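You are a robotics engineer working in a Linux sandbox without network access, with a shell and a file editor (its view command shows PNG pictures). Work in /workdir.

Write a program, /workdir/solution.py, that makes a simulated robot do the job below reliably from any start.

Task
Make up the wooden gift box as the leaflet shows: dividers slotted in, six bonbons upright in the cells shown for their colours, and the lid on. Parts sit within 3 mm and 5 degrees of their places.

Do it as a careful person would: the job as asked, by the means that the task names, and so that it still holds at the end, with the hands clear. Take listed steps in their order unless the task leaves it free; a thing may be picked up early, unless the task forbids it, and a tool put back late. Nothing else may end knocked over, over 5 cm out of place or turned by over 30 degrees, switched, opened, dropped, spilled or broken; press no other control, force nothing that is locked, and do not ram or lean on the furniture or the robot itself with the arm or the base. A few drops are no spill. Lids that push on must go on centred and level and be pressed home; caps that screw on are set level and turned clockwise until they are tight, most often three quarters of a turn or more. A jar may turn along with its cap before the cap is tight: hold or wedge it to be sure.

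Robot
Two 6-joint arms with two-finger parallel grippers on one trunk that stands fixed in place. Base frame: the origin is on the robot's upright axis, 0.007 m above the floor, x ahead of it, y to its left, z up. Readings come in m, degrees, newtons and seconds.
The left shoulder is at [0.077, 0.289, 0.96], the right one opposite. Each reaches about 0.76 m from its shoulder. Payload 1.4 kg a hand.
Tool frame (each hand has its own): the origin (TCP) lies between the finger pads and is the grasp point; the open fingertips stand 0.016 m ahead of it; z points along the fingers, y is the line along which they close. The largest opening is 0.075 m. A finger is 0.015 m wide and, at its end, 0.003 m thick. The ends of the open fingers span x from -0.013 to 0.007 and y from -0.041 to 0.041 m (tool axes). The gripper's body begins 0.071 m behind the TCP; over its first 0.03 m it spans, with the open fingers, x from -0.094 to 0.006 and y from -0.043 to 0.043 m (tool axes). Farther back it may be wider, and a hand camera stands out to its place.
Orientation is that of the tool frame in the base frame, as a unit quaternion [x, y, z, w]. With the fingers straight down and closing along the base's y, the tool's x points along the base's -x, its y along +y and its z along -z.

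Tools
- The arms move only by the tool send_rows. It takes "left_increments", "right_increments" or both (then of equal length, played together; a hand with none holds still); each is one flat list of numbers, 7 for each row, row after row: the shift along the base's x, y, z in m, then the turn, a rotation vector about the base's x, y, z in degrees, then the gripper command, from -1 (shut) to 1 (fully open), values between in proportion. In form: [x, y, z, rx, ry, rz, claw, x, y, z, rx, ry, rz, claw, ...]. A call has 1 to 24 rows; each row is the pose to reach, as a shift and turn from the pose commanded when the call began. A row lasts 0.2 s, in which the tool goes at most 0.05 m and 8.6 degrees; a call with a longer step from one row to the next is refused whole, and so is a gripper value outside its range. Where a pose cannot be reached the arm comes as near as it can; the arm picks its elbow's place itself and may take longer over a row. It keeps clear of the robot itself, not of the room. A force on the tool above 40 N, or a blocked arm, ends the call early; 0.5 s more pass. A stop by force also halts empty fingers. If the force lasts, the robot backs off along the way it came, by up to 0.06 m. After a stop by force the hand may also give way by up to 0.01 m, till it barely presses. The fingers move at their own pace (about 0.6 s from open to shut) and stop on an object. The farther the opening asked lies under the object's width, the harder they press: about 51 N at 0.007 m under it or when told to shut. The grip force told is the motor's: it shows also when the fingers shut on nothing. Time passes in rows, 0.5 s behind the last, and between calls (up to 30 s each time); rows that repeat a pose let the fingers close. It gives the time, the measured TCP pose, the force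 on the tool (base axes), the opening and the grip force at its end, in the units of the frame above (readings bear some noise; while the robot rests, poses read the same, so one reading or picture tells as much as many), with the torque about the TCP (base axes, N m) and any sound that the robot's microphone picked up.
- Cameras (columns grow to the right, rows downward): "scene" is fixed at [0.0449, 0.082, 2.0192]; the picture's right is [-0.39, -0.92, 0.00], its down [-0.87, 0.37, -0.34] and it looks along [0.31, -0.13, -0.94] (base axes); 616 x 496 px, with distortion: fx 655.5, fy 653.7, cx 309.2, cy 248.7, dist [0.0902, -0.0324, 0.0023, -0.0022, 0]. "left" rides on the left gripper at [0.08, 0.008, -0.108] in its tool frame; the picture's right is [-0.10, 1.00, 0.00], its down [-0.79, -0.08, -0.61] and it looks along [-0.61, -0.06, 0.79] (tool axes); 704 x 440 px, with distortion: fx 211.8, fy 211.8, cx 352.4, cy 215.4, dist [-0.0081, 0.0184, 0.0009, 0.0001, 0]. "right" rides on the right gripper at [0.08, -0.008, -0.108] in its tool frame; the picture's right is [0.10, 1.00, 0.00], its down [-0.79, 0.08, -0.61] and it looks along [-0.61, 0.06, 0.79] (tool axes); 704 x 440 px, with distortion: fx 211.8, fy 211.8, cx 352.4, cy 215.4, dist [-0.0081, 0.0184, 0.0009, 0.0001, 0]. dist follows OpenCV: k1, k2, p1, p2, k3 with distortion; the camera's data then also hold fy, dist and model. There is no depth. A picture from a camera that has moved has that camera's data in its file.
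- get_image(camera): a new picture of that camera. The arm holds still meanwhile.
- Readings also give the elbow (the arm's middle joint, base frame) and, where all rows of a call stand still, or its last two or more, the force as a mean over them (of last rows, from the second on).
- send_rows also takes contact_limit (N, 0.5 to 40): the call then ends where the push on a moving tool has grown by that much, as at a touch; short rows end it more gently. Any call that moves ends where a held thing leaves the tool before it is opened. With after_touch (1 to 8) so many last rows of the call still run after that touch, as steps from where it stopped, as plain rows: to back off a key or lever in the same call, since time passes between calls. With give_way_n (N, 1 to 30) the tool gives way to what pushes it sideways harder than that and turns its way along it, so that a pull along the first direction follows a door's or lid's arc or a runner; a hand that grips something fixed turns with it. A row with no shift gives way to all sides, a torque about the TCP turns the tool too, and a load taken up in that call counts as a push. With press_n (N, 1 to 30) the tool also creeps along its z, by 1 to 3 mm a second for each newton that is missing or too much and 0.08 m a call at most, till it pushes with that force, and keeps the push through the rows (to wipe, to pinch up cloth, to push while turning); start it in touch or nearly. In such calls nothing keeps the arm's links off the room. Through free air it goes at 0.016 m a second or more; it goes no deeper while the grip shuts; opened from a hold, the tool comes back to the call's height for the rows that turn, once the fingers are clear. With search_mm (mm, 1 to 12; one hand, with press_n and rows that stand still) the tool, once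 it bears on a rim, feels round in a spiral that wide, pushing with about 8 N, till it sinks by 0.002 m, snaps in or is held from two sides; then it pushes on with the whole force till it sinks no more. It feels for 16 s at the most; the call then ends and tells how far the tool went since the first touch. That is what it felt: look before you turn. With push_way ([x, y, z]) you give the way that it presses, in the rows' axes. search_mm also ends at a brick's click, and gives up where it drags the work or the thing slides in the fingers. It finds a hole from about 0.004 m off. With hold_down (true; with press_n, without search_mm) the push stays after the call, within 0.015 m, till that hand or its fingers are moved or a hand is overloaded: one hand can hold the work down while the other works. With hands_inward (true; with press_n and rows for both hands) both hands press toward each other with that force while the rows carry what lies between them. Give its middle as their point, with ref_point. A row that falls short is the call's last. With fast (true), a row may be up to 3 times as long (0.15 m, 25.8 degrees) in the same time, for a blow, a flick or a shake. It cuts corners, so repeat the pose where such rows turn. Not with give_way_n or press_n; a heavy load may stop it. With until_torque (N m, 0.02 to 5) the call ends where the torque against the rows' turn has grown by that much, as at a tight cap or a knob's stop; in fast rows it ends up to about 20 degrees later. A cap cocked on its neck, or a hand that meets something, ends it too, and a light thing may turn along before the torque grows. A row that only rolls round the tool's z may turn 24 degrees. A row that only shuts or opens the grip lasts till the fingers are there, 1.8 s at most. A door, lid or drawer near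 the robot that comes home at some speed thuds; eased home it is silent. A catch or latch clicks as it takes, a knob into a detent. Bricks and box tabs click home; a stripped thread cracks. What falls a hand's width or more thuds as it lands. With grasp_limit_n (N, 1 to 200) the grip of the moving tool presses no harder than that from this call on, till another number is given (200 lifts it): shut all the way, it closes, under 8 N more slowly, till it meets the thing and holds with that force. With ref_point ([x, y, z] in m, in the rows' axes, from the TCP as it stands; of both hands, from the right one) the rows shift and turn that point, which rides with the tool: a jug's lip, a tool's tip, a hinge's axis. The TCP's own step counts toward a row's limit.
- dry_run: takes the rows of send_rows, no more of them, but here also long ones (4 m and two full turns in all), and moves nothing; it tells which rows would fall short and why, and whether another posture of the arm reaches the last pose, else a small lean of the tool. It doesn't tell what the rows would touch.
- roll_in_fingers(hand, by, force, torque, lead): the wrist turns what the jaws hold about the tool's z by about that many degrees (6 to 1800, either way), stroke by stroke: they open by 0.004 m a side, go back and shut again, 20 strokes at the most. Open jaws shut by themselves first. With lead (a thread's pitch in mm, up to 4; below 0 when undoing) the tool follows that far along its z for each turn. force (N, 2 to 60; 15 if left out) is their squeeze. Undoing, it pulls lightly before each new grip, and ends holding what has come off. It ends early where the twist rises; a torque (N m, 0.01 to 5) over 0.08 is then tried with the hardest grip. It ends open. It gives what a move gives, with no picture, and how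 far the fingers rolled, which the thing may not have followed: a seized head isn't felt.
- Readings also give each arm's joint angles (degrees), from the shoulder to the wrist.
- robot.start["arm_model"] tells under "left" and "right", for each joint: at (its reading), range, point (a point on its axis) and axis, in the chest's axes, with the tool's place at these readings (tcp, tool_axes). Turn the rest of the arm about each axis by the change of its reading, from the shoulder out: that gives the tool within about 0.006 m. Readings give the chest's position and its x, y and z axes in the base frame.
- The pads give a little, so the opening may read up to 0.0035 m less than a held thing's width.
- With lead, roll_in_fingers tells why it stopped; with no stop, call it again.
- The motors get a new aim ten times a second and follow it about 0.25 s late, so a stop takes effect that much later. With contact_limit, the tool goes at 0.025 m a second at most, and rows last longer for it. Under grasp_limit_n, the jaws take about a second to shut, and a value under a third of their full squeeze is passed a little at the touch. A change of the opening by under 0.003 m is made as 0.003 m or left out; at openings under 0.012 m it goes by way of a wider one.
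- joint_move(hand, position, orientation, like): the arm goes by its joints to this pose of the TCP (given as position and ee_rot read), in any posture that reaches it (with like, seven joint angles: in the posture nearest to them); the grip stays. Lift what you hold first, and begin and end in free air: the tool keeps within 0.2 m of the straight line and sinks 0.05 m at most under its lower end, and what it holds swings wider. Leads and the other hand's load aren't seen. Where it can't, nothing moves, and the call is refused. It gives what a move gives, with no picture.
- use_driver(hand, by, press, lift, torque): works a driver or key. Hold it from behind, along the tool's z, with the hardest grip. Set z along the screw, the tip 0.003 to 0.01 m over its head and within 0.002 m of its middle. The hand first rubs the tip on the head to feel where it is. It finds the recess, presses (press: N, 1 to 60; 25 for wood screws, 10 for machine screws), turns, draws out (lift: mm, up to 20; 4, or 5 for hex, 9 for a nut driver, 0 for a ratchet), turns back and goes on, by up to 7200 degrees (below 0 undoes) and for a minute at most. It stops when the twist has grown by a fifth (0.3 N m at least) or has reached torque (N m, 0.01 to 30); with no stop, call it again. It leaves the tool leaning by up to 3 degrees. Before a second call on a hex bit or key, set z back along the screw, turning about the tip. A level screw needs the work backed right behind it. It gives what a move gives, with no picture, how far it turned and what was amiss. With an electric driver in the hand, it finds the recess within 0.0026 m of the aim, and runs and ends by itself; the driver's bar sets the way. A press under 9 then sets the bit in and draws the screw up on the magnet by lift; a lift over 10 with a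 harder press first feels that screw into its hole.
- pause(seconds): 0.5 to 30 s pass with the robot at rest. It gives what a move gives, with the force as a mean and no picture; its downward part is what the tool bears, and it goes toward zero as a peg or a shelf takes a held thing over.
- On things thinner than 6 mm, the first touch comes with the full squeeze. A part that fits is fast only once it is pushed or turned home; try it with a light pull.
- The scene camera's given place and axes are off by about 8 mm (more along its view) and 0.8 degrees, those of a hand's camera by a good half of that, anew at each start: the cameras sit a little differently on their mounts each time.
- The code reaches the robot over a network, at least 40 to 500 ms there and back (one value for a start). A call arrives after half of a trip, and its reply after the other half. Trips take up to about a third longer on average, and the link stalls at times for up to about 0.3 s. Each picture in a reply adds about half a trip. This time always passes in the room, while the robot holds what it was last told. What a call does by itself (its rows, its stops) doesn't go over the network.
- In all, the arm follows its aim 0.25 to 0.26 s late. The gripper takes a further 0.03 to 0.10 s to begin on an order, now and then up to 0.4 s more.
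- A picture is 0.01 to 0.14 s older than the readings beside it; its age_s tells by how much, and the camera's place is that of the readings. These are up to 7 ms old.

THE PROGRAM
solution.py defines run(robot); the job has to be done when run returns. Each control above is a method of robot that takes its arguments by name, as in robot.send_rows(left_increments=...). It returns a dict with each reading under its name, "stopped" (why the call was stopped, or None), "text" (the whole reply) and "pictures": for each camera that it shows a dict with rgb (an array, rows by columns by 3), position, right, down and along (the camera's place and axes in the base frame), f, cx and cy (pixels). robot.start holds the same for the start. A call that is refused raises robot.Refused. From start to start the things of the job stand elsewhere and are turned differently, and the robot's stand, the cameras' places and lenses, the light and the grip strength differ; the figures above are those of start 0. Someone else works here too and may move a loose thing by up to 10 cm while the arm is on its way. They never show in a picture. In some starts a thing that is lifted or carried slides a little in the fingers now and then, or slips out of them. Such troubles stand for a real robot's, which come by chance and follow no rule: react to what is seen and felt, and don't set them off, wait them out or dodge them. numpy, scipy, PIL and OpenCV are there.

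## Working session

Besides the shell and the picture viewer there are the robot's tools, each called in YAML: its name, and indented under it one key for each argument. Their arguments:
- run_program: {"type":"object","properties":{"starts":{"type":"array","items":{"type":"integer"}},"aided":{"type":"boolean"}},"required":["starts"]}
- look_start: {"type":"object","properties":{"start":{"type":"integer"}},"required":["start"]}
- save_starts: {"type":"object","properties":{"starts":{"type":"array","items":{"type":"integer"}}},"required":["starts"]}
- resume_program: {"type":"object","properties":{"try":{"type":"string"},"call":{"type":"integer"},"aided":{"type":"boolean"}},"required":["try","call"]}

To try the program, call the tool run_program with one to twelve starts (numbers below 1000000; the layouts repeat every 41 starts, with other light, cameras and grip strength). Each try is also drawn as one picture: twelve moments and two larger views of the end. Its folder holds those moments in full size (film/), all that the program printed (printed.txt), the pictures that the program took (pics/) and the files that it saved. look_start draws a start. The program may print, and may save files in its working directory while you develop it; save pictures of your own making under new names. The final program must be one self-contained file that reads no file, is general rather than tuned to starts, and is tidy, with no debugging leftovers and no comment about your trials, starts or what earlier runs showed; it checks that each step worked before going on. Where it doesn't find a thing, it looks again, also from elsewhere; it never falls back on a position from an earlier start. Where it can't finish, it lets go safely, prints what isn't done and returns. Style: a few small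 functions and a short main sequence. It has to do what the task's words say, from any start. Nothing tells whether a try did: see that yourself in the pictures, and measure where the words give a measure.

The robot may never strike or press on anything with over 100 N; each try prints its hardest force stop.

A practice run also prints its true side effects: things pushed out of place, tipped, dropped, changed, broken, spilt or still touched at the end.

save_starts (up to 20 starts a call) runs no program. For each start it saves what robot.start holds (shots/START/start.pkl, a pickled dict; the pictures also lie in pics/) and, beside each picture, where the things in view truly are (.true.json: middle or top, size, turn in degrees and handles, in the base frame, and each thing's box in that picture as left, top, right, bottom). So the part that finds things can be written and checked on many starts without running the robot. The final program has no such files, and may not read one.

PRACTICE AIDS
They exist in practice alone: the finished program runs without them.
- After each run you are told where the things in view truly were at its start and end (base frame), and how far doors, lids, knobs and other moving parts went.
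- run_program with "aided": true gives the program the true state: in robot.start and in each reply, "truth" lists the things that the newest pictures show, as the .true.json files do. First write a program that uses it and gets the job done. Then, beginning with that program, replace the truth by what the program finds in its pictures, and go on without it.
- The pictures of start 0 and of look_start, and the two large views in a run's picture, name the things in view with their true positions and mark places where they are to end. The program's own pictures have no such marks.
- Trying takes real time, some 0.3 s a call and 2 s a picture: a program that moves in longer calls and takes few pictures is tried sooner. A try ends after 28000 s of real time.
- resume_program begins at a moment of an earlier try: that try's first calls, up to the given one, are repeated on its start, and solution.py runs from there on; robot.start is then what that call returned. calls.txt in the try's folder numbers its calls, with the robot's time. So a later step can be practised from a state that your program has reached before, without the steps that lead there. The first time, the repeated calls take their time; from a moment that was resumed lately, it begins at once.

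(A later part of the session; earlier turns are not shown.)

```bash
cd /workdir && cat src/h_main.py src/d_arm.py; cat dev/tail.py; cat dev/mk.sh
```

```text
# --------------------------------------------------------------------------------------- job

def leaflet():
    """The parts in the order and at the places that the leaflet shows."""
    tilts = range(10, 41, 5)
    parts = [Thing("long divider", divider_shape(LONG),
                   holds((0, 0, 8.5), 0, 3, 18, range(-10, 41, 5)), shift(z=FLOOR), insert_long, check_divider)]
    grips = [hold for tilt in range(0, 41, 5) for hold in holds((11 + tilt / 7, 0, 8.5), 0, 3, 20, [tilt])]
    parts += [Thing("short divider", divider_shape(SHORT), grips, shift(x, 0, FLOOR) @ turn(z=90), insert_short, check_divider)
              for x in (-CELL_X / 2, CELL_X / 2)]
    grips = [hold for roll, tilt in product((-8, 0, 8), tilts)
             for hold in holds((0, 0, 11.8 - tilt / 16), 0, 28.4, 13, [tilt], roll=roll)]
    for y, row in ((CELL_Y, ("green", "brown", "pink")), (-CELL_Y, ("orange", "white", "purple"))):
        parts += [Thing(colour + " bonbon", Dome(colour), grips, shift(x, y, FLOOR), insert_bonbon, check_bonbon)
                  for x, colour in zip((CELL_X, 0, -CELL_X), row)]
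    grips = holds((0, 0, 16), 0, 13.2, 20, tilts) + holds((0, 0, 16), 90, 47.2, 20, range(10, 46, 5), cost=1)
    return parts + [Thing("lid", LID, grips, shift(z=RIM - PLUG), insert_lid, check_lid)]


def run(robot):
    bench = Bench(robot, leaflet())
    try:
        persist(survey, bench)
        make_room(bench)
        *contents, lid = bench.parts
        for _ in range(4):      # each round also checks that the last one nudged nothing
            if not any([install(bench, part) for part in contents]):
                break
        install(bench, lid)
    except Impossible as reason:
        print(f"Stopping, as {reason}. Not in place:", ", ".join(p.name for p in bench.parts if not p.done))
    stand_clear(bench)
# -------------------------------------------------------------------------------------- arms

UP = np.array([0.0, 0, 1])
DOWN = turn(y=180)
REACH = 510     # from the shoulder to the wrist's first joint
GENTLY = 1      # newtons of grip on a bonbon
SNUG = 31       # the opening that just clears a bonbon


def hand_pose(x, y, z, yaw=0, tilt=0):
    """The tool pose whose fingertips reach down to this point, turned and leaning back."""
    height = z + 6 * abs(np.sin(np.radians(tilt)))
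    return shift(x, y, height) @ turn(z=yaw) @ turn(y=-tilt) @ DOWN @ shift(z=-TIP)


def posture(side, tools):
    """A point on each of the arm's six joint axes, and those axes, at these tool poses."""
    x, z = tools[..., :3, 0], tools[..., :3, 2]
    wrist = tools[..., :3, 3] - 43.8 * x - 166.2 * z
    foot = np.broadcast_to([60.0, 300 * side, 960], wrist.shape)
    out = unit((wrist - foot) * [1, 1, 0])
    across = np.cross(UP, out)
    down = unit(z - dot(z, across) * across)
    shoulder, cuff = foot + 20 * out, wrist - 74 * down
    way = unit(cuff - shoulder)
    span = dot(cuff - shoulder, way)
    ahead = np.minimum((span ** 2 + 264 ** 2 - 252.2 ** 2) / (2 * span), 264)
    elbow = shoulder + ahead * way + np.sqrt(264 ** 2 - ahead ** 2) * np.cross(way, across)
    return ([foot, shoulder, elbow, cuff, wrist, wrist],
            [np.cross(out, across), across, across, across, np.cross(down, across), z])


def slack(side, tools):
    """How far these tool poses lie inside the arm's limits, in mm or degrees."""
    (_, shoulder, elbow, cuff, _, _), (_, across, _, _, _, z) = posture(side, tools)
    down = unit(z - dot(z, across) * across)
    bend = np.arccos(np.clip(dot(unit(cuff - elbow), down), -1, 1))
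    roll = np.arctan2(dot(tools[..., :3, 0], across), dot(tools[..., :3, 1], across))
    ahead, _, high = np.split(moved(tools, [(80, 0, -108)])[..., 0, :], 3, -1)
    off_body = np.maximum(ahead - 185, np.minimum(ahead - 140, high - 866))     # of the camera
    return np.concatenate([REACH - norm(cuff - shoulder, axis=-1, keepdims=True), off_body,
                           99 - np.degrees(bend), 112 - abs(np.degrees(roll))], -1).min(-1)


def within_reach(side, tools):
    """These tool poses, drawn in toward the shoulder where the arm is too short for them."""
    (_, shoulder, _, cuff, _, _), _ = posture(side, tools)
    excess = np.maximum(norm(cuff - shoulder, axis=-1, keepdims=True) - REACH - 2, 0)
    return pose(excess * unit((shoulder - cuff) * [1, 1, 0])) @ tools


def skewing(side, tools, errors):
    """The motion of the tool that these errors of the joints' angles make."""
    motion = np.eye(4)
    for point, axis, error in zip(*posture(side, tools), errors):
        motion = motion @ displaced(np.concatenate([point, axis * error], -1)) @ pose(-point)
    return motion


def eased(count):
    return (1 - np.cos(np.linspace(0, np.pi, int(np.ceil(count * np.pi / 2)) + 2)[1:])) / 2


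def straight(start, end, step):
    """Poses from start to end, setting off and arriving gently, at most `step` apart."""
    change = offsets_of(inv(start) @ end)
    shares = eased(max(norm(change[:3]) / step, norm(change[3:]) / min(step / 2, 7)))
    return list(start @ displaced(shares[:, None] * change))


def swing(side, start, end):
    """Poses from start to end that turn the hand the way round that its wrist allows."""
    def values(tool):
        across = posture(side, tool)[1][1]
        facing = np.degrees(np.arctan2(-across[0], across[1]))
        yaw, *rest = Rotation.from_matrix((tool @ DOWN)[:3, :3]).as_euler("ZYX", degrees=True)
        return np.r_[tool[:3, 3], facing + wrapped(yaw - facing), rest]

    change = values(end) - values(start)
    rows = values(start) + eased(max(norm(change[:3]) / 40, abs(change[3:]).sum() / 7))[:, None] * change
    return list(pose(rows[:, :3], Rotation.from_euler("ZYX", rows[:, 3:], degrees=True).as_matrix()) @ DOWN)


class Hand:
    """One arm with its gripper and camera."""

    def __init__(self, robot, name, side):
        self.robot, self.name, self.side = robot, name, side
        self.errors, self.cast, self.claw, self.spread = np.zeros(6), 0, 1.0, 75
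        self.held, self.hold, self.grasp, self.taken_at = None, None, np.eye(4), None
        self.note(robot.start)
        self.command, self.sag = self.reading, np.zeros(3)
        self.mount = inv(self.reading) @ camera_pose(robot.start["pictures"][name])

    def note(self, reply):
        axes = Rotation.from_quat(reply[self.name + "_ee_rot"]).as_matrix()
        self.reading = pose(np.array(reply[self.name + "_position"]) * 1000, axes)
        self.opening = reply[self.name + "_gripper_width"] * 1000
        self.squeeze = reply[self.name + "_grip_force"]

    @property
    def tool(self):
        return skewing(self.side, self.reading, self.errors) @ self.reading

    def follow(self, path, **limits):
        """Take the tool through these poses, allowing for the joints' errors and their sag."""
        aims = path = np.array(path)
        for _ in range(4):
            aims = inv(skewing(self.side, aims, self.errors)) @ path
        aims = within_reach(self.side, pose(-self.sag) @ aims)
        for some in np.array_split(aims, (len(aims) + 23) // 24):
            turns = Rotation.from_matrix((some @ inv(self.command))[:, :3, :3]).as_rotvec(degrees=True)
            rows = np.c_[(some - self.command)[:, :3, 3] / 1000, turns, [self.claw] * len(some)]
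            reply = self.robot.send_rows(**{self.name + "_increments": rows.ravel().tolist()}, **limits)
            self.note(reply)
            self.command = self.reading if reply["stopped"] or "out of reach" in reply["text"] else some[-1]
            if reply["stopped"]:
                raise Trouble(f"the {self.name} hand was stopped: {reply['stopped']}")

    def allow_for_lag(self, share):
        self.sag += share * np.clip((self.reading - self.command)[:3, 3] - self.sag, -5, 5)

    def glide(self, *targets, step=10, sway=0, **limits):
        """Go straight from target to target, swaying this far to either side on the way."""
        stops = [self.tool, *targets]
        path = [tool for start, end in zip(stops, targets) for tool in straight(start, end, step)]
        path = [tool @ shift(y=sway * np.sin((len(path) - i) * np.pi / 4)) for i, tool in enumerate(path)]
        self.follow(path + stops[-1:], **limits)

    def settle(self, target):
        """Come down on the target from above: the joints' friction then acts alike each time."""
        self.glide(shift(z=7) @ target, target, step=3)
        self.allow_for_lag((0.8, 0.9, 0.55))

    def press(self, force):
        """Push straight down with about this many newtons, and ease off again."""
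        with suppress(Trouble):
            self.glide(shift(z=-20) @ self.tool, step=2, contact_limit=force)
        self.glide(shift(z=-2) @ self.tool)

    def travel(self, target, height):
        """Go to the target, with the tool no lower than this height on the way across."""
        start, end = (shift(z=max(0, height - p[2, 3])) @ p for p in (self.tool, target))
        self.follow(straight(self.tool, start, 15) + swing(self.side, start, end)
                    + straight(end, target, 15) + [target])
        self.allow_for_lag(0.4)

    def grip(self, opening, force=200):
        self.claw = min(opening / 37.5 - 1, 1)
        rows = {self.name + "_increments": [0, 0, 0, 0, 0, 0, self.claw] * 3}
        self.note(self.robot.send_rows(**rows, grasp_limit_n=force))

    def close_on(self, thing):
        self.grip(0, GENTLY if thing.round else 200)

    def pinch(self):
        """Close on a bonbon from close by, and anew if the grip turns out rather firm."""
        for _ in range(4):
            self.grip(SNUG)
            self.grip(0, GENTLY)
            if self.squeeze < 4.6:
                break

    def is_gripping(self):
        return 0.9 * self.hold.width - 1.9 < self.opening < self.hold.width + 1.2

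    def view(self, picture, reading):
        tool = skewing(self.side, reading, self.errors) @ reading
        return View(picture, tool @ self.mount, self.cast).without(tool, gripper_hulls(self.opening))

    def look(self):
        return self.view(self.robot.get_image(camera=self.name)["pictures"][self.name], self.reading)




# ---- development only
import pickle as _pk, traceback as _tb, time as _time
np.set_printoptions(precision=1, suppress=True, linewidth=200)
REPLAY = False; _print = print; _out = []
def print(*a):
    _out.append(' '.join(str(x) for x in a))
    if REPLAY: _print(_out[-1])
    else: open('out.txt', 'a').write(_out[-1] + '\n')
class _Rec:
    def __init__(s, r): s.r = r; s.start = r.start; s.Refused = r.Refused; s.log = []; s.n = 0; s.truth = {}; s.t = 0
    def _do(s, name, kw):
        o = getattr(s.r, name)(**kw); s.n += 1
        c = dict(o)
        if c.get('pictures'): c['pictures'] = {k: {a: b for a, b in p.items() if a != 'rgb'} for k, p in c['pictures'].items()}
        s.log.append((name, kw, c)); s.t = o.get('t', s.t)
        if name == 'get_image': s.truth = o.get('truth', [])
        else:
            s.last = o; t = o['text']
            if o['stopped'] or 'reach' in t or 'sound' in t or 'heard' in t or 'thud' in t or 'click' in t: print('   #%d TEXT' % s.n, [l for l in t.split('\n') if not l.startswith(('left_', 'right_', 'chest', 't:'))])
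        return o
    def send_rows(s, **kw): return s._do('send_rows', kw)
    def get_image(s, **kw): return s._do('get_image', kw)
    def pause(s, **kw): return s._do('pause', kw)
_run = run
def run(robot):
    global REC
    REC = _Rec(robot); t0 = _time.process_time()
    try: _run(REC)
    except Exception: print(_tb.format_exc())
    print('END calls', REC.n, 'pics', sum(l[0] == 'get_image' for l in REC.log), 't', REC.t, 'cpu %.0f' % (_time.process_time() - t0))
    _print('\n'.join(l[-160:] for l in _out if l[:1] != ' ')[-120:])
    if not REPLAY: _pk.dump((robot.start, REC.log), open('log.pkl', 'wb'))
def _tp(t): return pose(np.array(t['centre']) * 1e3) @ turn(z=t['yaw'])
def _true(name, near):
    c = [t for t in REC.truth if name in t['name'] and (name != 'box' or t['name'] == 'wooden gift box')]
    return min(c, key=lambda t: norm(_tp(t)[:3, 3] - near[:3, 3])) if c else None
def _wrap(name, before=None, after=None):
    if name not in globals(): return
    f = globals()[name]
    def g(*a, **k):
        if before: before(*a, **k)
        r = f(*a, **k)
        if after: after(r, *a, **k)
        return r
    globals()[name] = g
_Q = {}
def _inbox(bench, thing, frame, seat=None):
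    b, p = _true('box', bench.box.pose), _true(thing.name, frame)
    if not (b and p): return ''
    B = _tp(b) @ shift(z=-20); B = B @ turn(z=180 * round(heading(inv(B) @ bench.box.pose) / 180))
    h = 12.5 if thing.round else 14 if thing.name == 'lid' else 9
    return 'T%s %s' % (moved(inv(B @ (_Q['seat'] if seat is None else seat)), [_tp(p)[:3, 3]])[0] - [0, 0, h], p['tilt'])
def _obs(r, bench, hand, goal, *a, **k):
    f = hand.tool @ hand.grasp
    q = lambda t: '%.2f' % max([x[1] for x in _Q.get(id(t.shape), [(0, 0)])])
    F = np.array(REC.last[hand.name + '_wrist_force']).round().astype(int)
    if hand.held and goal is bench.box:
        print('  #%d' % REC.n, offsets_of(inv(goal.pose @ _Q['seat']) @ f), _inbox(bench, hand.held, f), 'q', q(goal), q(hand.held), 'slid', offsets_of(inv(hand.hold.spot) @ hand.hold.tool @ hand.grasp @ hand.hold.spot)[[0, 2, 4]], 'F%d' % F[2], 'w%.1f' % hand.opening)
    else: print('  #%d' % REC.n, goal.name, offsets_of(inv(goal.pose @ _Q['facing']) @ f), 'q', q(goal), 'F', F, 'z %.1f' % (goal.pose[2, 3] - bench.table))
def _pick(bench, thing, plan):
    _Q.update(facing=plan.facing, hold=plan.hold.tool, seat=plan.way if thing.seat is None else thing.seat @ plan.way)
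    print(' PICK #%d' % REC.n, thing.name, plan.hand.name, 'at', thing.pose[:3, 3], 'tilt %.0f yaw %.0f' % (np.degrees(np.arcsin(plan.hold.tool[0, 2])), heading(thing.pose @ plan.facing @ plan.hold.tool)), 'to yaw %.0f' % heading(bench.box.pose @ _Q['seat'] @ plan.hold.tool), 'roll %.0f' % np.degrees(plan.hold.tool[2, 1]))
def _fit(r, view, shape, *a, **k):
    if _Q.get('view') is not view.picture:
        for key in [key for key in _Q if isinstance(key, int)]: del _Q[key]
    _Q['view'] = view.picture; _Q.setdefault(id(shape), []).append(r)
    if REPLAY and (not KEEP or view.picture['n'] in KEEP): FITS.setdefault(view.picture['n'], [view]).append((shape, *r))
FITS = {}; KEEP = set()
_wrap('observe', after=_obs); _wrap('pick', before=_pick); _wrap('fit', after=_fit)
_wrap('carry', before=lambda b, t, p: print(' CARRY', t.name, offsets_of(t.pose)[[0, 1, 5]].astype(int), offsets_of(p)[[0, 1, 5]].astype(int)))
_wrap('survey', after=lambda r, b, *a: print(' SURVEY #%d table %.1f' % (REC.n, b.table), [h.errors for h in b.hands], 'missing', [p.name for p in b.parts if p.lost]))
def _bp(plan, hands, thing, seat): _Q.update(seat=plan.way if thing.seat is None else thing.seat @ plan.way)
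_wrap('best_plan', after=_bp); _wrap('back_off', before=lambda *a: print(' BACK #%d' % REC.n))
def _seat(r, b, p):
    S = p.seat @ p.plan.way; f, q = max(_Q.get(id(p.shape), [(p.pose, 0)]), key=lambda x: x[1])
    print(' SEAT #%d' % REC.n, p.name, '%.1f' % r, offsets_of(inv(b.box.pose @ S) @ f)[:2 if p.round else 6], _inbox(b, p, p.pose, S), '%.2f' % q)
_wrap('misfit', after=_seat)
_wrap('square_up', after=lambda r, b, h: print(' SQUARED #%d' % REC.n, offsets_of(h.hold.tool @ h.grasp)))
cd /workdir; cat src/*.py $1 dev/tail.py > solution.py; python3 -c "import solution"
```

```bash
cd /workdir && cat src/a_geom.py src/e_things.py src/f_bench.py
```

```text
"""Make up the bonbon gift box: dividers in, six bonbons in their cells, lid on.

Lengths are in mm, angles in degrees, and a pose is a 4 x 4 matrix. The arms' readings are too
rough for these fits, so each part is steered by the hand's camera: the outlines of the part, of
the box and of the fingers are fitted to its pictures.
"""
from collections import namedtuple
from contextlib import suppress
from copy import copy
from functools import cached_property, partial
from itertools import product

import cv2
import numpy as np
from numpy.linalg import inv, norm
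from scipy.optimize import least_squares
from scipy.spatial.transform import Rotation


class Trouble(Exception):
    """A step did not go as planned, but may be tried again."""


class Impossible(Exception):
    """The job cannot be finished."""


# ------------------------------------------------------------------------------------- poses

def pose(position, axes=np.eye(3)):
    position = np.asarray(position, float)
    result = np.zeros(position.shape[:-1] + (4, 4))
    result[..., :3, :3], result[..., :3, 3], result[..., 3, 3] = axes, position, 1
    return result


def displaced(offsets):
    """The poses for rows of three shifts and a rotation vector."""
    offsets = np.array(offsets, float)
    return pose(offsets[..., :3], Rotation.from_rotvec(offsets[..., 3:], degrees=True).as_matrix())


def offsets_of(frame):
    return np.r_[frame[:3, 3], Rotation.from_matrix(frame[:3, :3]).as_rotvec(degrees=True)]


def shift(x=0, y=0, z=0):
    return pose([x, y, z])


def turn(x=0, y=0, z=0, about=(0, 0, 0)):
    return displaced([*about, x, y, z]) @ pose(-np.array(about))


def moved(frames, points):
    return np.asarray(points, float) @ frames[..., :3, :3].swapaxes(-1, -2) + frames[..., None, :3, 3]


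def heading(frame):
    return np.degrees(np.arctan2(-frame[0, 1], frame[1, 1]))


def lean(frame):
    return np.degrees(np.arccos(np.clip(frame[2, 2], -1, 1)))


def levelled(frame):
    return pose(frame[:3, 3]) @ turn(z=heading(frame))


def wrapped(angle):
    return (angle + 180) % 360 - 180


def dot(a, b):
    return (a * b).sum(-1, keepdims=True)


def unit(vectors):
    return vectors / (norm(vectors, axis=-1, keepdims=True) + 1e-9)


def grid(*ranges):
    return np.stack(np.meshgrid(*ranges, indexing="ij"), -1).reshape(-1, len(ranges)).astype(float)


# ------------------------------------------------------------------------------------ things

Hold = namedtuple("Hold", "spot tool width cost")
Plan = namedtuple("Plan", "hand facing hold way")


class Thing:
    """A thing of the job: where it was last seen, how to hold it, and its seat in the box."""

    def __init__(self, name, shape, holds=(), seat=None, insert=None, check=None):
        self.name, self.shape, self.holds, self.seat = name, shape, holds, seat
        self.insert, self.check = insert, check
        self.kind = name.split()[-1]
        self.round = self.kind == "bonbon"
        self.home, self.offset = None, np.eye(4)    # what it stands in, and its pose there
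        self.lost, self.done, self.plan = True, False, None

    @property
    def pose(self):
        return self.home.pose @ self.offset if self.home else self.offset

    def place(self, frame, home=None):
        self.home, self.offset, self.lost = home, inv(home.pose) @ frame if home else frame, False


def holds(place, yaw, width, best_tilt, tilts, cost=0, roll=0):
    spot = pose(place) @ shift(z=4) @ turn(z=yaw)
    return [Hold(spot, turn(x=roll, about=spot[:3, 3]) @ hand_pose(*place, yaw, tilt), width,
                 cost + ((tilt - best_tilt) / 10) ** 2) for tilt in tilts]


def strain(hand, tools):
    """A cost that grows as these poses, and the way down to them, near the arm's limits."""
    room = np.minimum(slack(hand.side, tools), slack(hand.side, shift(z=45) @ tools))
    return np.where(room > 0, np.maximum(1 - room / 20, 0) ** 2 * 2, np.inf)


def crowding(thing, tool):
    """A cost for fingers in a bonbon's cell: beside a wall they can open only if they lean off it."""
    if not thing.round:
        return 0
    backward, sideways, _ = np.sign(thing.seat[:2, 3] @ tool[:2, :3].round())
    roll = np.sign(tool[2, 1].round(1))
    if sideways and roll != sideways or backward > 0 and lean(tool @ DOWN) > 27:
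        return np.inf
    return 2 + 4 * abs(tool[0, 1]) if sideways else abs(roll)


def plans(hands, thing, seats):
    """All ways to take the thing to these seats, each with its costs."""
    facings = [turn(z=angle) for angle in range(0, 360, 15 if thing.round and not thing.home else 180)]
    in_hand = [(hand, hand.hold) for hand in hands if hand.held is thing]
    for hand, hold in in_hand or product([hand for hand in hands if not hand.held], thing.holds):
        tools = thing.pose @ facings @ hold.tool
        costs = strain(hand, tools) + hold.cost + [abs(heading(tool)) / 200 for tool in tools]
        if thing.home:
            costs += [crowding(thing, tool) for tool in thing.offset @ facings @ hold.tool]
        for way in [turn(z=angle) for angle in range(0, 360, 90 if thing.round else 180)]:
            cost = (0 if in_hand else costs.min()) + crowding(thing, way @ hold.tool)
            if cost < np.inf:
                tools = seats @ way @ hold.tool
                yield (cost + strain(hand, tools) - slack(hand.side, tools) / 500,
                       Plan(hand, facings[costs.argmin()], hold, way))


def best_plan(hands, thing, seat):
    cost, plan = min(plans(hands, thing, seat), key=lambda way: way[0], default=(np.inf, None))
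    if cost == np.inf:
        raise Impossible(f"no hand can take the {thing.name} to its place")
    return plan


def least_costs(hands, thing, seats):
    return np.min([np.full(len(seats), 100.0)] + [cost for cost, _ in plans(hands, thing, seats)], 0)


# ------------------------------------------------------------------------------ the work place

# Where the left hand looks over the table from (x, y, z, yaw, tilt); the right one mirrors them.
LOOKOUTS = [(320, 300, 930, -30, 5), (400, 200, 890, 25, 15), (440, 60, 890, -15, 20),
            (320, 40, 920, -45, 5), (290, 130, 920, 5, 0)]
PARKED = (300, 420, 930, 0, 5)
RESTING = (20, 20, 3, 0.7, 0.7, 10)


class Bench:
    """The hands, and what is known of the table and the things on it."""

    def __init__(self, robot, parts):
        self.hands = [Hand(robot, "left", 1), Hand(robot, "right", -1)]
        self.robot, self.parts, self.table = robot, parts, 740.0
        self.top = self.bare = None     # maps of the table's top, and of where nothing stands on it
        self.box = Thing("box", BOX, [hold for y in (-46.9, 46.9)
                                      for hold in holds((0, y, RIM - 12), 0, 7, 20, range(0, 46, 5))])
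        self.rack = Thing("rack", None)
        for divider, slot in zip(parts, RACK_SLOTS):
            divider.place(slot, self.rack)
        self.shape_rack()

    def shape_rack(self):
        self.rack.shape = rack_shape([(p.shape, p.offset) for p in self.parts if p.home is self.rack])

    def go(self, hand, target):
        """Take the hand to the target above everything on the table, with the other one aside."""
        for other in self.hands:
            if other is not hand and norm((other.tool - station(other, PARKED))[:3, 3]) > 40:
                other.travel(station(other, PARKED), self.table + 110)
        hand.travel(target, self.table + (90 if hand.held is self.box else 76))

    def find(self, view, thing):
        """Note where the view shows the thing; tells whether it does."""
        if thing.home:
            if self.find(view, thing.home) and thing.home is self.rack:
                frame, _ = fit(view, thing.shape, thing.pose, (2, 0.3, 0.1, 6, 0.1, 0.3))
                thing.offset = thing.offset @ shift(x=(inv(thing.pose) @ frame)[0, 3])
            return not thing.home.lost
        guesses = [levelled(thing.pose)] if abs(thing.pose[2, 3] - self.table) < 20 else []
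        frame, quality = best_match(view, thing.shape, guesses, RESTING)
        if quality < 0.8:
            guesses += sweep(view, thing.shape, self.table, self.top)
            frame, quality = best_match(view, thing.shape, guesses, RESTING)
        expected = quality > 0 and norm((frame - thing.pose)[:3, 3]) < 25
        thing.lost = quality < (0.6 if expected else 0.8)
        if not thing.lost:
            turned = heading(inv(frame) @ thing.pose)
            symmetry = 1 if thing.round else 360 if thing is self.rack else 180
            thing.place(frame @ turn(z=symmetry * round(turned / symmetry)))
        return not thing.lost

    def green(self, view):
        """The map of where the view shows the bare table top."""
        return sample(view.colour("table"), view.pixels(np.eye(4), patches(self.table))) > 0.3

    def unobstructed(self, view, hand):
        """The hand's view, less what it holds and the near side of the table behind the robot's stand."""
        if hand.held:
            frame = hand.tool @ hand.grasp
            view = view.without(frame, hand.held.shape.hulls(view.eye(frame)))
        if view.camera[0, 3] < 200:
            near = patches(self.table)[(self.green(view).sum(1) > 5).argmax(), 0, 0]
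            view = view.without(shift(near, view.camera[1, 3], self.table),
                                [grid([-120, 0], range(-150, 151, 50), [0])])
        return view

    def inside(self, view, thing, frame):
        """The view of a thing at this pose in the box, less what stands before it."""
        eye, spot = view.eye(self.box.pose), (inv(self.box.pose) @ frame)[:3, 3]
        walls = [] if thing.shape is LID else list(BOX.blocks[:4])
        hulls = []
        if thing.round:
            walls += [moved(part.seat, part.shape.blocks[0]) for part in self.parts[:3] if part.done]
            hulls += [moved(part.offset, part.shape.points) for part in self.parts if part.round
                      and part.home and norm(eye - part.offset[:3, 3]) < norm(eye - spot) - 10]
        for wall in walls:
            axis, middle = np.ptp(wall, axis=0).argmin(), wall.mean(0)
            if ((eye - middle) * np.sign(middle - spot))[axis] > -4:
                hulls.append(grid(*wall.T))
        return view.without(self.box.pose, hulls)


def station(hand, values):
    return hand_pose(*np.multiply(values, [1, hand.side, 1, hand.side, 1]))


def calibrate(bench, sightings):
    """Find the joints' errors that make all views agree, with things level and on one table."""
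    hands, things, readings, seen = map(np.array, zip(*sightings))
    flat = np.array([not thing.round for thing in things])

    def places(errors):
        frames = readings @ seen
        for hand, own in zip(bench.hands, errors.reshape(2, 6)):
            mine = hands == hand
            frames[mine] = skewing(hand.side, readings, own)[mine] @ frames[mine]
        return frames

    def disagreement(errors):
        frames = places(errors)
        apart = [frames[things == thing, :3, 3] - np.median(frames[things == thing, :3, 3], 0)
                 for thing in dict.fromkeys(things)]
        return np.r_[np.vstack(apart).ravel() / 2.5, np.degrees(frames[flat, :2, 2]).ravel() / 0.7,
                     (frames[flat, 2, 3] - np.median(frames[flat, 2, 3])) / 2,
                     errors / np.tile([1, 1.5, 1.5, 3, 3, 3], 2)]

    errors = least_squares(disagreement, np.zeros(12), loss="soft_l1").x
    for hand, own in zip(bench.hands, errors.reshape(2, 6)):
        hand.errors = own
    frames = places(errors)
    bench.table = np.median(frames[flat, 2, 3])
    rays = (frames - readings @ [hand.mount for hand in hands])[:, :3, 3]
    frames[~flat, :3, 3] += (rays * (bench.table + DISH - frames[:, 2:3, 3]) / rays[:, 2:])[~flat]
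    for thing in dict.fromkeys(things):
        own = frames[things == thing]
        thing.place(levelled(min(own, key=lambda frame: norm(own - frame, axis=(1, 2)).sum())))


def map_table(bench, views):
    """Note where the views show the table's top to be bare, and how far it extends."""
    bench.bare = np.any([bench.green(view) for view in views], 0)
    outlines, _ = cv2.findContours(np.uint8(bench.bare), cv2.RETR_EXTERNAL, cv2.CHAIN_APPROX_SIMPLE)
    bench.top = cv2.fillConvexPoly(np.zeros(bench.bare.shape, np.uint8),
                                   cv2.convexHull(max(outlines, key=cv2.contourArea)), 1)


def survey(bench):
    """Look over the table with both hands: find the things, the bare top and the arms' errors."""
    shots, sightings = [], []
    for hand in bench.hands:
        for lookout in LOOKOUTS:
            bench.go(hand, station(hand, lookout))
            shots.append((hand, hand.look().picture, hand.reading))
        pictures = [picture for owner, picture, _ in shots if owner is hand]
        hand.mount, hand.cast = find_mount(pictures, hand.mount, hand.opening), table_tone(pictures)
    map_table(bench, [Hand.view(*shot) for shot in shots])
    for hand, picture, reading in shots:
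        view = hand.view(picture, reading)
        for thing in [bench.box, bench.rack] + [part for part in bench.parts if not part.home]:
            freedom = (20, 20, 12, 0.1, 0.1, 0.1) if thing.round else (20, 20, 12, 4, 4, 10)
            guesses = sweep(view, thing.shape, bench.table, bench.top)
            frame, quality = best_match(view, thing.shape, guesses, freedom)
            if quality > (0.85 if thing.round else 0.75):
                sightings.append((hand, thing, reading, hand.mount @ inv(view.camera) @ frame))
    if not any(sighting[1] is bench.box for sighting in sightings):
        raise Trouble("the box is nowhere to be seen")
    calibrate(bench, sightings)
    map_table(bench, [Hand.view(*shot) for shot in shots])


def locate(bench, thing):
    """If the thing is not where it was last seen, look for it from one lookout after another."""
    thing = thing.home or thing
    for hand in sorted(bench.hands, key=lambda hand: norm((hand.tool - thing.pose)[:3, 3])):
        for lookout in LOOKOUTS[::-1]:
            if thing.lost and not hand.held:
                bench.go(hand, station(hand, lookout))
                bench.find(hand.look(), thing)
    if thing.lost:
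        raise Impossible(f"the {thing.name} is nowhere to be seen")
```

```bash
cd /workdir && cat src/b_shapes.py src/c_vision.py; cat dev/r; ls runs | tail -20
```

```text
# ------------------------------------------------------------------------------------ shapes

# Brightness, red over green and green over blue (logarithms, less those of the green table
# top), each with its tolerance.
COLOURS = {
    "table": ((0.0, 0.0, 0.0), (0.8, 0.16, 0.15)),
    "wood": ((0.55, 0.40, 0.24), (1.0, 0.16, 0.34)),
    "slat": ((0.0, 0.68, 0.58), (0.9, 0.20, 0.60)),
    "ribbon": ((-0.1, 1.45, 0.25), (0.8, 0.50, 0.50)),
    "brown": ((-0.93, 0.78, 0.22), (0.9, 0.40, 0.52)),
    "green": ((0.0, 0.02, 0.90), (0.9, 0.17, 0.52)),
    "orange": ((0.25, 0.73, 1.10), (0.85, 0.20, 0.55)),
    "pink": ((0.15, 0.78, -0.27), (0.9, 0.35, 0.22)),
    "purple": ((-0.6, 0.88, -1.13), (1.0, 0.58, 0.68)),
    "white": ((0.5, 0.28, -0.06), (0.75, 0.12, 0.12)),
}
RIM, FLOOR = 40.0, 5.0              # heights in the box
CELL_X, CELL_Y = 44.4, 22.45        # middle of a corner cell
LONG, SHORT, SLAT = 67.5, 42.9, 18.0    # half lengths and height of the dividers
PLUG, LID_TOP = 6.5, 12.5           # heights on the lid
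TIP = 16.0                          # from the tool's origin to the fingertips
RACK_TOP, DISH = 17.8, 3.0           # heights of the rack and of the dish's floor
RACK_SLOTS = [shift(x, 0, 12) @ turn(z=90) for x in (-40, 0, 40)]


def ring(x, y, z):
    corners = [(-x, -y, z), (x, -y, z), (x, y, z), (-x, y, z)]
    return [(corners[i - 1], corners[i]) for i in range(4)]


def cuboid(x, y, low, high):
    posts = [((a, b, low), (a, b, high)) for a in (-x, x) for b in (-y, y)]
    return ring(x, y, low) + ring(x, y, high) + posts


def along(edges, step=2.5, least=4):
    """Points spread over the edges, and the direction of the edge at each."""
    points, ways = [], []
    for start, end in np.array(edges, float):
        count = max(least, int(norm(end - start) / step))
        points.append(np.linspace(start, end, count + 2)[1:-1])
        ways.append(np.tile((end - start) / norm(end - start), (count, 1)))
    return np.vstack(points), np.vstack(ways)


def dots(edges):
    return along(edges, step=16, least=3)[0]


class Solid:
    """A thing made of blocks: its edges, and the spots that show (+) or lack (-) a colour.

    Its frame lies in the middle of its underside, x along its length and z up.
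    """

    def __init__(self, blocks, edges, spots, headings=np.arange(0, 180, 12)):
        self.blocks, self.edges = np.array(blocks, float), np.array(edges, float)
        self.spots, self.headings = spots, headings
        self.points, self.ways = along(edges)

    def hides(self, points, eye):
        """Which of the points lie behind this thing, as seen from the eye."""
        rays = (eye - points)[:, None] + 1e-9
        low = (self.blocks.min(1) + 0.1 - points[:, None]) / rays
        high = (self.blocks.max(1) - 0.1 - points[:, None]) / rays
        enters, leaves = np.minimum(low, high).max(2), np.maximum(low, high).min(2)
        return (np.maximum(enters, 0) < leaves).any(1)

    def outline(self, eye):
        shown = ~self.hides(self.points, eye)
        return self.points[shown], self.ways[shown]

    def hulls(self, eye):
        return [grid(*block.T) for block in self.blocks]


def circle(radius, height, count):
    angles = np.linspace(0, 2 * np.pi, count, endpoint=False)
    return np.c_[radius * np.cos(angles), radius * np.sin(angles), [height] * count]


class Dome:
    """A bonbon: a flattened ball in a brown paper cup, which only a brown one is not told from."""

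    headings = np.zeros(1)

    def __init__(self, colour):
        girth = 13.95 if colour in ("purple", "brown") else 14.1    # a dark one looks slimmer
        middle = 13.2 if colour == "brown" else 14.8
        profile = [(girth * np.cos(a), middle + 10.3 * np.sin(a)) for a in np.linspace(0, 1.5, 12)]
        profile += [(girth + 0.25, 8.1)] + [(13.4, -1.4)] * (colour == "brown")
        self.points = np.vstack([circle(radius, height, 48) for radius, height in profile])
        self.spots = [(colour, np.vstack([circle(11, 14, 12), circle(4, 14, 4)]), 1),
                      (colour, circle(22, 14, 12), -1)]

    def outline(self, eye):
        rays = (self.points - eye) @ np.linalg.svd([eye])[2].T
        hull = cv2.convexHull(np.float32(rays[:, 1:] / rays[:, :1]), returnPoints=False).ravel()
        corners, following = self.points[hull], self.points[np.roll(hull, 1)]
        matt = (corners[:, 2] < 20) | (unit(eye)[2] > 0.75)     # seen from low down, its top gleams
        return (corners + following)[matt] / 2, unit(following - corners)[matt]

    def hulls(self, eye):
        return [np.vstack([self.points, circle(13.6, 0, 24)])]


def box_shape():
    walls = [[(-72, s * 43.4, 0), (72, s * 50.4, RIM)] for s in (-1, 1)]
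    walls += [[(s * 64.8, -50.4, 0), (s * 72, 50.4, RIM)] for s in (-1, 1)]
    grooves = [((s * 64.8, y, RIM), (s * 72, y, RIM)) for s in (-1, 1) for y in (-3.7, 3.7)]
    spots = [("wood", dots(ring(68.4, 46.9, RIM)), 1),
             ("wood", dots(ring(78, 56, RIM) + ring(78, 56, 0)), -1),
             ("ribbon", grid([-8, 8], [-35, -20, 20, 35], [RIM]), -0.5)]
    return Solid(walls + [[(-72, -50.4, 0), (72, 50.4, FLOOR)]],
                 cuboid(72, 50.4, 0.5, RIM) + ring(64.8, 43.4, RIM) + grooves, spots)


def lid_shape():
    blocks = [[(-72, -50.4, PLUG), (72, 50.4, LID_TOP)], [(-23.6, -6.6, LID_TOP), (23.6, 6.6, 28)]]
    ribbon = [((x, -50.4, LID_TOP), (x, 50.4, LID_TOP)) for x in (-17.9, 17.9)]
    spots = [("wood", grid([-66, -48, -30, 30, 48, 66], [-45, -22, 22, 45], [LID_TOP]), 1),
             ("ribbon", grid([-9, 9], [-45, -30, 30, 45], [LID_TOP]), 1),
             ("wood", dots(ring(80, 58, LID_TOP)), -1)]
    return Solid(blocks, cuboid(72, 50.4, PLUG, LID_TOP) + cuboid(23.6, 6.6, LID_TOP, 28) + ribbon,
                 spots)


def divider_shape(half):
    spots = [("slat", dots([((-half, 0, z), (half, 0, z)) for z in (12, 17)]), 1),
             ("slat", dots(ring(half + 10, 12, 12)), -1)]
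    return Solid([[(-half, -1.5, 0), (half, 1.5, SLAT)]], cuboid(half, 1.5, 0, SLAT), spots)


def rack_shape(dividers):
    """The rack with these (shape, pose) dividers. Once it is touched they may lean in their slots."""
    blocks, edges = [[(-55, -25, 0), (55, 25, RACK_TOP)]], cuboid(55, 25, 0.3, RACK_TOP)
    edges += [moved(slot, [(-25, side, 5.8), (25, side, 5.8)])
              for slot in RACK_SLOTS[:3 - len(dividers)] for side in (-1.9, 1.9)]
    spots = [("table", dots(ring(66, 36, 9)), 0.4), ("table", dots(ring(50, 20, RACK_TOP)), -0.7)]
    for shape, slot in dividers:
        blocks.append(moved(slot, shape.blocks[0]))
        edges += [moved(slot, edge) for edge in shape.edges[:4 if len(dividers) < 3 else None]]
    if dividers:
        spots[:0] = [("slat", np.vstack([moved(slot, shape.spots[i][1]) for shape, slot in dividers]), weight)
                     for i, weight in enumerate((1, -0.5))]
    return Solid(blocks, edges, spots, headings=np.arange(0, 360, 10))


def finger_corners(opening, side):
    """The corners of a finger's outline in the tool frame: down its back, up its outer side."""
    corners = np.array([(-33.7, 0.9, -16.1), (-6.7, 0, TIP), (6, 0, TIP), (6, 2.7, TIP),
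                        (6.2, 7.4, -11.3), (6.1, 15.7, -31.1)])
    return (corners + [0, opening / 2, 0]) * [1, side, 1]


def gripper_hulls(opening):
    """What the gripper hides from its camera, as convex pieces in the tool frame."""
    hulls = [grid([-94, 6], [-52, 52], [-71, -88]), grid([-60, 6], [-60, 60], [-59, -71])]
    for side in (-1, 1):
        corners = finger_corners(max(opening, 0), side)
        root = np.array([(-68, 0, -60), (6, 0, -60), (6, 26, -48), (6, 27, -66)]) + [0, opening / 2, 0]
        hulls += [corners[:5], np.vstack([corners[[0, 2, 4, 5]], root * [1, side, 1]])]
    return hulls


BOX, LID = box_shape(), lid_shape()


# ------------------------------------------------------------------------------------ seeing

PATCH = 5


def camera_pose(picture):
    axes = np.c_[picture["right"], picture["down"], picture["along"]]
    return pose(np.array(picture["position"]) * 1000, Rotation.from_matrix(axes).as_matrix())


def blurred(image, sigma):
    return cv2.GaussianBlur(image, (0, 0), sigma)


def sample(image, pixels, method=cv2.INTER_LINEAR):
    """The image's values at these places; zero outside it."""
    flat = pixels.reshape(-1, pixels.shape[-2], 2).astype(np.float32)
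    parts = [cv2.remap(image, flat[i:i + 30000], None, method) for i in range(0, len(flat), 30000)]
    return np.concatenate(parts).reshape(pixels.shape[:-1] + image.shape[2:])


def tones_of(rgb):
    red, green, blue = cv2.split(np.log(blurred(np.float32(rgb), 1) + 12))
    return np.dstack([(red + green) / 2, red - green, green - blue])


def table_tone(pictures):
    """How this camera shows the green table top; other colours are measured against it."""
    some = np.vstack([tones_of(picture["rgb"])[::3, ::3].reshape(-1, 3) for picture in pictures])
    some = some[(some[:, 0] > 3.7) & (some[:, 2] > -0.1) & (some[:, 2] < 0.5)]
    return np.median(some[some[:, 1] < np.percentile(some[:, 1], 4) + 0.14], 0)


class View:
    """A picture, the pose of its camera, and which of its pixels nothing known covers."""

    def __init__(self, picture, camera, cast=0):
        self.picture, self.camera, self.cast = picture, camera, cast
        self.rgb = picture["rgb"].astype(np.float32)
        red, green, blue = cv2.split(self.rgb + 12)
        self.layers = np.dstack([self.rgb, 50 * np.log(2 * red / (green + blue))])
        self.clear = np.zeros(self.rgb.shape[:2], np.float32)
        self.clear[4:-4, 4:-4] = 1
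        self.colour_maps = {}

    def pixels(self, frames, points):
        seen = moved(inv(self.camera) @ frames, points)
        depth = np.maximum(seen[..., 2], 1)
        x, y = np.clip(seen[..., 0] / depth, -4, 4), np.clip(seen[..., 1] / depth, -4, 4)
        lens, r = self.picture, x * x + y * y
        k1, k2, p1, p2, k3 = lens.get("dist", np.zeros(5))
        within = np.minimum(r, 4)
        gain = 1 + within * (k1 + within * (k2 + within * k3))
        u = x * gain + 2 * p1 * x * y + p2 * (r + 2 * x * x)
        v = y * gain + 2 * p2 * x * y + p1 * (r + 2 * y * y)
        return np.stack([u * lens["f"] + lens["cx"], v * lens.get("fy", lens["f"]) + lens["cy"]], -1)

    def eye(self, frame):
        return (inv(frame) @ self.camera)[:3, 3]

    def without(self, frame, hulls):
        """This view, less what these convex pieces of a thing at that pose hide."""
        view = copy(self)
        view.clear, view.colour_maps = self.clear.copy(), {}
        for points in hulls:
            polygon = cv2.convexHull(self.pixels(frame, points).round().astype(np.int32))
            cv2.fillConvexPoly(view.clear, polygon, 0)
            cv2.polylines(view.clear, [polygon], True, 0, 4)
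        return view

    def shows(self, pixels):
        return sample(self.clear, pixels) > 0.9

    @cached_property
    def tones(self):
        return np.minimum(tones_of(self.rgb) - self.cast, np.float32([9, 1.5, 1.2]))

    def colour(self, name):
        """From 1 where a pixel has this colour to -1 where it has not; 0 where it is covered."""
        if name not in self.colour_maps:
            middle, spread = np.float32(COLOURS[name])
            distance = (((self.tones - middle) / spread) ** 2).sum(2)
            self.colour_maps[name] = (2 / (1 + distance ** 3) - 1) * self.clear
        return self.colour_maps[name]

    @cached_property
    def edge_field(self):
        """Strength and direction of the picture's edges, as products of the gradient."""
        smooth = blurred(self.layers, 0.8)
        dx, dy = cv2.Sobel(smooth, -1, 1, 0) / 8, cv2.Sobel(smooth, -1, 0, 1) / 8
        field = np.dstack([(dx * dx).sum(2), 2 * (dx * dy).sum(2), (dy * dy).sum(2)])
        return field / (field[..., :1] + field[..., 2:] + 100)

    def project(self, shape, frame):
        """The shape's visible outline: points, their pixels, and the normals in the picture."""
        points, ways = shape.outline(self.eye(frame))
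        pixels = self.pixels(frame, points)
        run = self.pixels(frame, points + ways) - pixels
        normals = run[:, ::-1] * [1, -1] / (norm(run, axis=1, keepdims=True) + 1e-9)
        shown = self.shows(pixels)
        if shown.sum() < max(12, len(shown) / 6):
            raise Trouble("too little of it is in view")
        return points[shown], pixels[shown], normals[shown]

    def edges_near(self, pixels, normals, reach):
        """How far along each normal the likeliest edge lies, and how strong it is."""
        steps = np.arange(-reach - 1.5, reach + 1.6, 0.5)
        lines = pixels[:, None] + steps[:, None] * normals[:, None]
        beside = (normals[:, ::-1] * [1, -1])[:, None]
        profile = sum(sample(self.layers, lines + k * beside, cv2.INTER_CUBIC) for k in (-1, 0, 1)) / 3
        slope = norm(profile[:, 2:] - profile[:, :-2], axis=2)
        before, here, after, steps = slope[:, :-2], slope[:, 1:-1], slope[:, 2:], steps[2:-2]
        peaks = here * ((here >= before) & (here > after) & self.shows(lines[:, 2:-2]))
        best = np.arange(len(peaks)), (peaks * np.exp(-(steps / reach) ** 2)).argmax(1)
        bend = np.minimum(before[best] - 2 * here[best] + after[best], -1e-3)
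        return steps[best[1]] + np.clip((before[best] - after[best]) / bend, -1, 1) / 4, peaks[best]


def colour_score(view, shape, frames):
    """How well the colours suit the shape at each of these poses, from -1 to 1."""
    total = sum(weight * sample(view.colour(colour), view.pixels(frames, points)).mean(-1)
                for colour, points, weight in shape.spots)
    return total / sum(abs(weight) for _, _, weight in shape.spots)


def colour_share(view, shape, frame):
    """The share of the shape's visible surface that has its main colour."""
    colour, points, _ = shape.spots[0]
    pixels = view.pixels(frame, points)
    return (sample(view.colour(colour), pixels) > 0).sum() / max(view.shows(pixels).sum(), 1)


def fit(view, shape, guess, freedom, reaches=(5, 3, 2, 1.5), pivot=np.eye(4)):
    """Pull the shape's outline onto the picture's edges: its pose and the share that matches.

    The freedom tells how far it may lie from the guess, along and about the pivot's axes.
    """
    def frames(offsets):
        return guess @ pivot @ displaced(offsets) @ inv(pivot)

    offsets, stiffness = np.zeros(6), 1 / np.square(freedom, dtype=float)
    for reach in reaches:
        points, pixels, normals = view.project(shape, frames(offsets))
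        gaps, strength = view.edges_near(pixels, normals, reach)
        nudged = view.pixels(frames(offsets + 0.01 * np.eye(6)), points)
        slopes = ((nudged - pixels) * normals).sum(2).T / 0.01
        trust, step = np.clip((strength - 4) / 25, 0, 1), np.zeros(6)
        for scale in (reach / 2, reach / 3, reach / 4, reach / 5):
            weights = trust / (1 + ((gaps - slopes @ step) / scale) ** 2) * 4
            step = np.linalg.solve(slopes.T * weights @ slopes + np.diag(stiffness),
                                   slopes.T * weights @ gaps - stiffness * offsets)
        offsets += step
    return frames(offsets), np.mean((abs(gaps - slopes @ step) < 0.7) & (strength > 6))


def home_in(view, shape, guess):
    """The pose near the guess that colours and edges support best, found on ever finer grids."""
    turning = len(shape.headings) > 1
    for step, count in ((6, 4), (2, 2)):
        points, _, normals = view.project(shape, guess)
        points, (nx, ny) = points[::2], normals[::2].T
        eye = view.eye(guess)
        pixel = norm(eye) / view.picture["f"]
        across = np.arange(-count, count + 1) * step * min(pixel, 1.0)
        turns = np.arange(-2, 3) * step / 2 if turning else [0]
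        offsets = grid(across, across, np.array([-1, 0, 1]) * step * 0.008, [0], [0], turns)
        offsets[:, :3] = offsets[:, :3] * [1, 1, 0] + offsets[:, 2:3] * eye
        frames = guess @ displaced(offsets)
        field = blurred(view.edge_field * view.clear[..., None], step / 2 / max(pixel, 1))
        field = sample(field, view.pixels(frames, points))
        edges = (field * np.c_[nx * nx, nx * ny, ny * ny]).sum(2).mean(1)
        guess = frames[(2 * edges + colour_score(view, shape, frames)).argmax()]
    return guess


def patches(height):
    """The middles of the squares in which the table is mapped."""
    return grid(np.arange(150, 800, PATCH), np.arange(-450, 550, PATCH), [height]).reshape(650 // PATCH, -1, 3)


def sweep(view, shape, height, area):
    """The likeliest poses of the shape anywhere in this area of the table."""
    colour, points, _ = shape.spots[0]
    pixels = view.pixels(shift(z=points[:, 2].mean()), patches(height))
    hits = np.uint8(sample(cv2.dilate(view.colour(colour), np.ones((3, 3))), pixels) > 0)
    size = 2 * int(norm(points[:, :2], axis=1).min() / PATCH) + 1
    places = patches(height)[cv2.dilate(hits, np.ones((size, size))) & area > 0]
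    if not len(places):
        return []
    frames = np.concatenate([pose(places) @ turn(z=angle) for angle in shape.headings])
    scores = np.concatenate([colour_score(view, shape, frames[i:i + 4000])
                             for i in range(0, len(frames), 4000)])
    found = []
    while len(found) < 3 and scores.max() > 0.25:
        found.append(frames[scores.argmax()])
        apart = norm(frames[:, :2, 3] - found[-1][:2, 3], axis=1)
        scores[(apart < 20) & (frames[:, :3, 0] @ found[-1][:3, 0] > 0.8)] = -1
    return found


def best_match(view, shape, guesses, freedom):
    """The best pose that any of the guesses leads to and its quality; no pose if none is sound."""
    def starts(guess):
        yield guess
        yield home_in(view, shape, guess)
        if isinstance(shape, Solid) and best_quality > 0:   # one side of a wall is like the other
            ways = np.array([(1, 0, 0), (0, 1, 0), unit(view.eye(best))])
            yield from levelled(best) @ pose(np.vstack([np.zeros(3), 7 * ways, -7 * ways]))

    best, best_quality = None, 0
    for guess in guesses:
        with suppress(Trouble):
            for start in starts(guess):
                frame, quality = fit(view, shape, start, freedom)
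                sound = abs(frame[2, 3] - guess[2, 3]) < 3 * freedom[2] + 0.02 * norm(view.eye(guess))
                sound &= lean(inv(guess) @ frame) < 4 + 2 * freedom[3]
                sound &= colour_share(view, shape, frame) > 0.4 or quality > 0.8 and isinstance(shape, Solid)
                if sound and quality > max(best_quality + 0.02, 0.55):
                    best, best_quality = frame, quality
                if best_quality > 0.92:
                    return best, best_quality
    return best, best_quality


def find_mount(pictures, listed, opening):
    """Where the camera truly sits on its hand, from the dark fingers in its pictures."""
    view = View({**pictures[0], "rgb": np.max([p["rgb"] for p in pictures], 0)}, listed)
    chains = [finger_corners(opening, side)[::side] for side in (-1, 1)]
    fingers = Solid([[(0, 0, 90), (1, 1, 91)]], [e for c in chains for e in zip(c, c[1:])], [])
    fingers.points, fingers.ways = along(fingers.edges, least=10)
    points, _, normals = view.project(fingers, np.eye(4))
    frames = pose(grid(*[np.arange(-13.5, 14, 1.5)] * 3))
    pixels, light = view.pixels(frames, points), np.log(blurred(view.rgb[..., 1], 1) + 10)
    contrast = sample(light, pixels + 2 * normals) - sample(light, pixels - 2 * normals)
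    guess = frames[np.minimum(contrast, 0.6).mean(1).argmax()]
    tool, quality = fit(view, fingers, guess, (5, 5, 5, 0.3, 0.3, 0.3), (3, 2, 1.5))
    if quality < 0.7:
        raise Trouble("a hand's camera does not show its fingers clearly")
    return inv(tool) @ listed


#!/bin/sh
cd /workdir; dev/b $1 | sed -E 's/(lo|sh)[0-9]+ 0\.[0-9](\/[0-9.]+)?; //g; s/[a-z]{2}[0-9]+ [01]\.[0-9](\/[01]\.[0-9])?; /./g'
033_start77
034_start174
034_start178
034_start179
034_start181
034_start183
034_start187
034_start188
034_start190
034_start191
034_start195
035_start191
036_start174
036_start181
036_start183
036_start187
036_start199
036_start202
036_start203
036_start204
```

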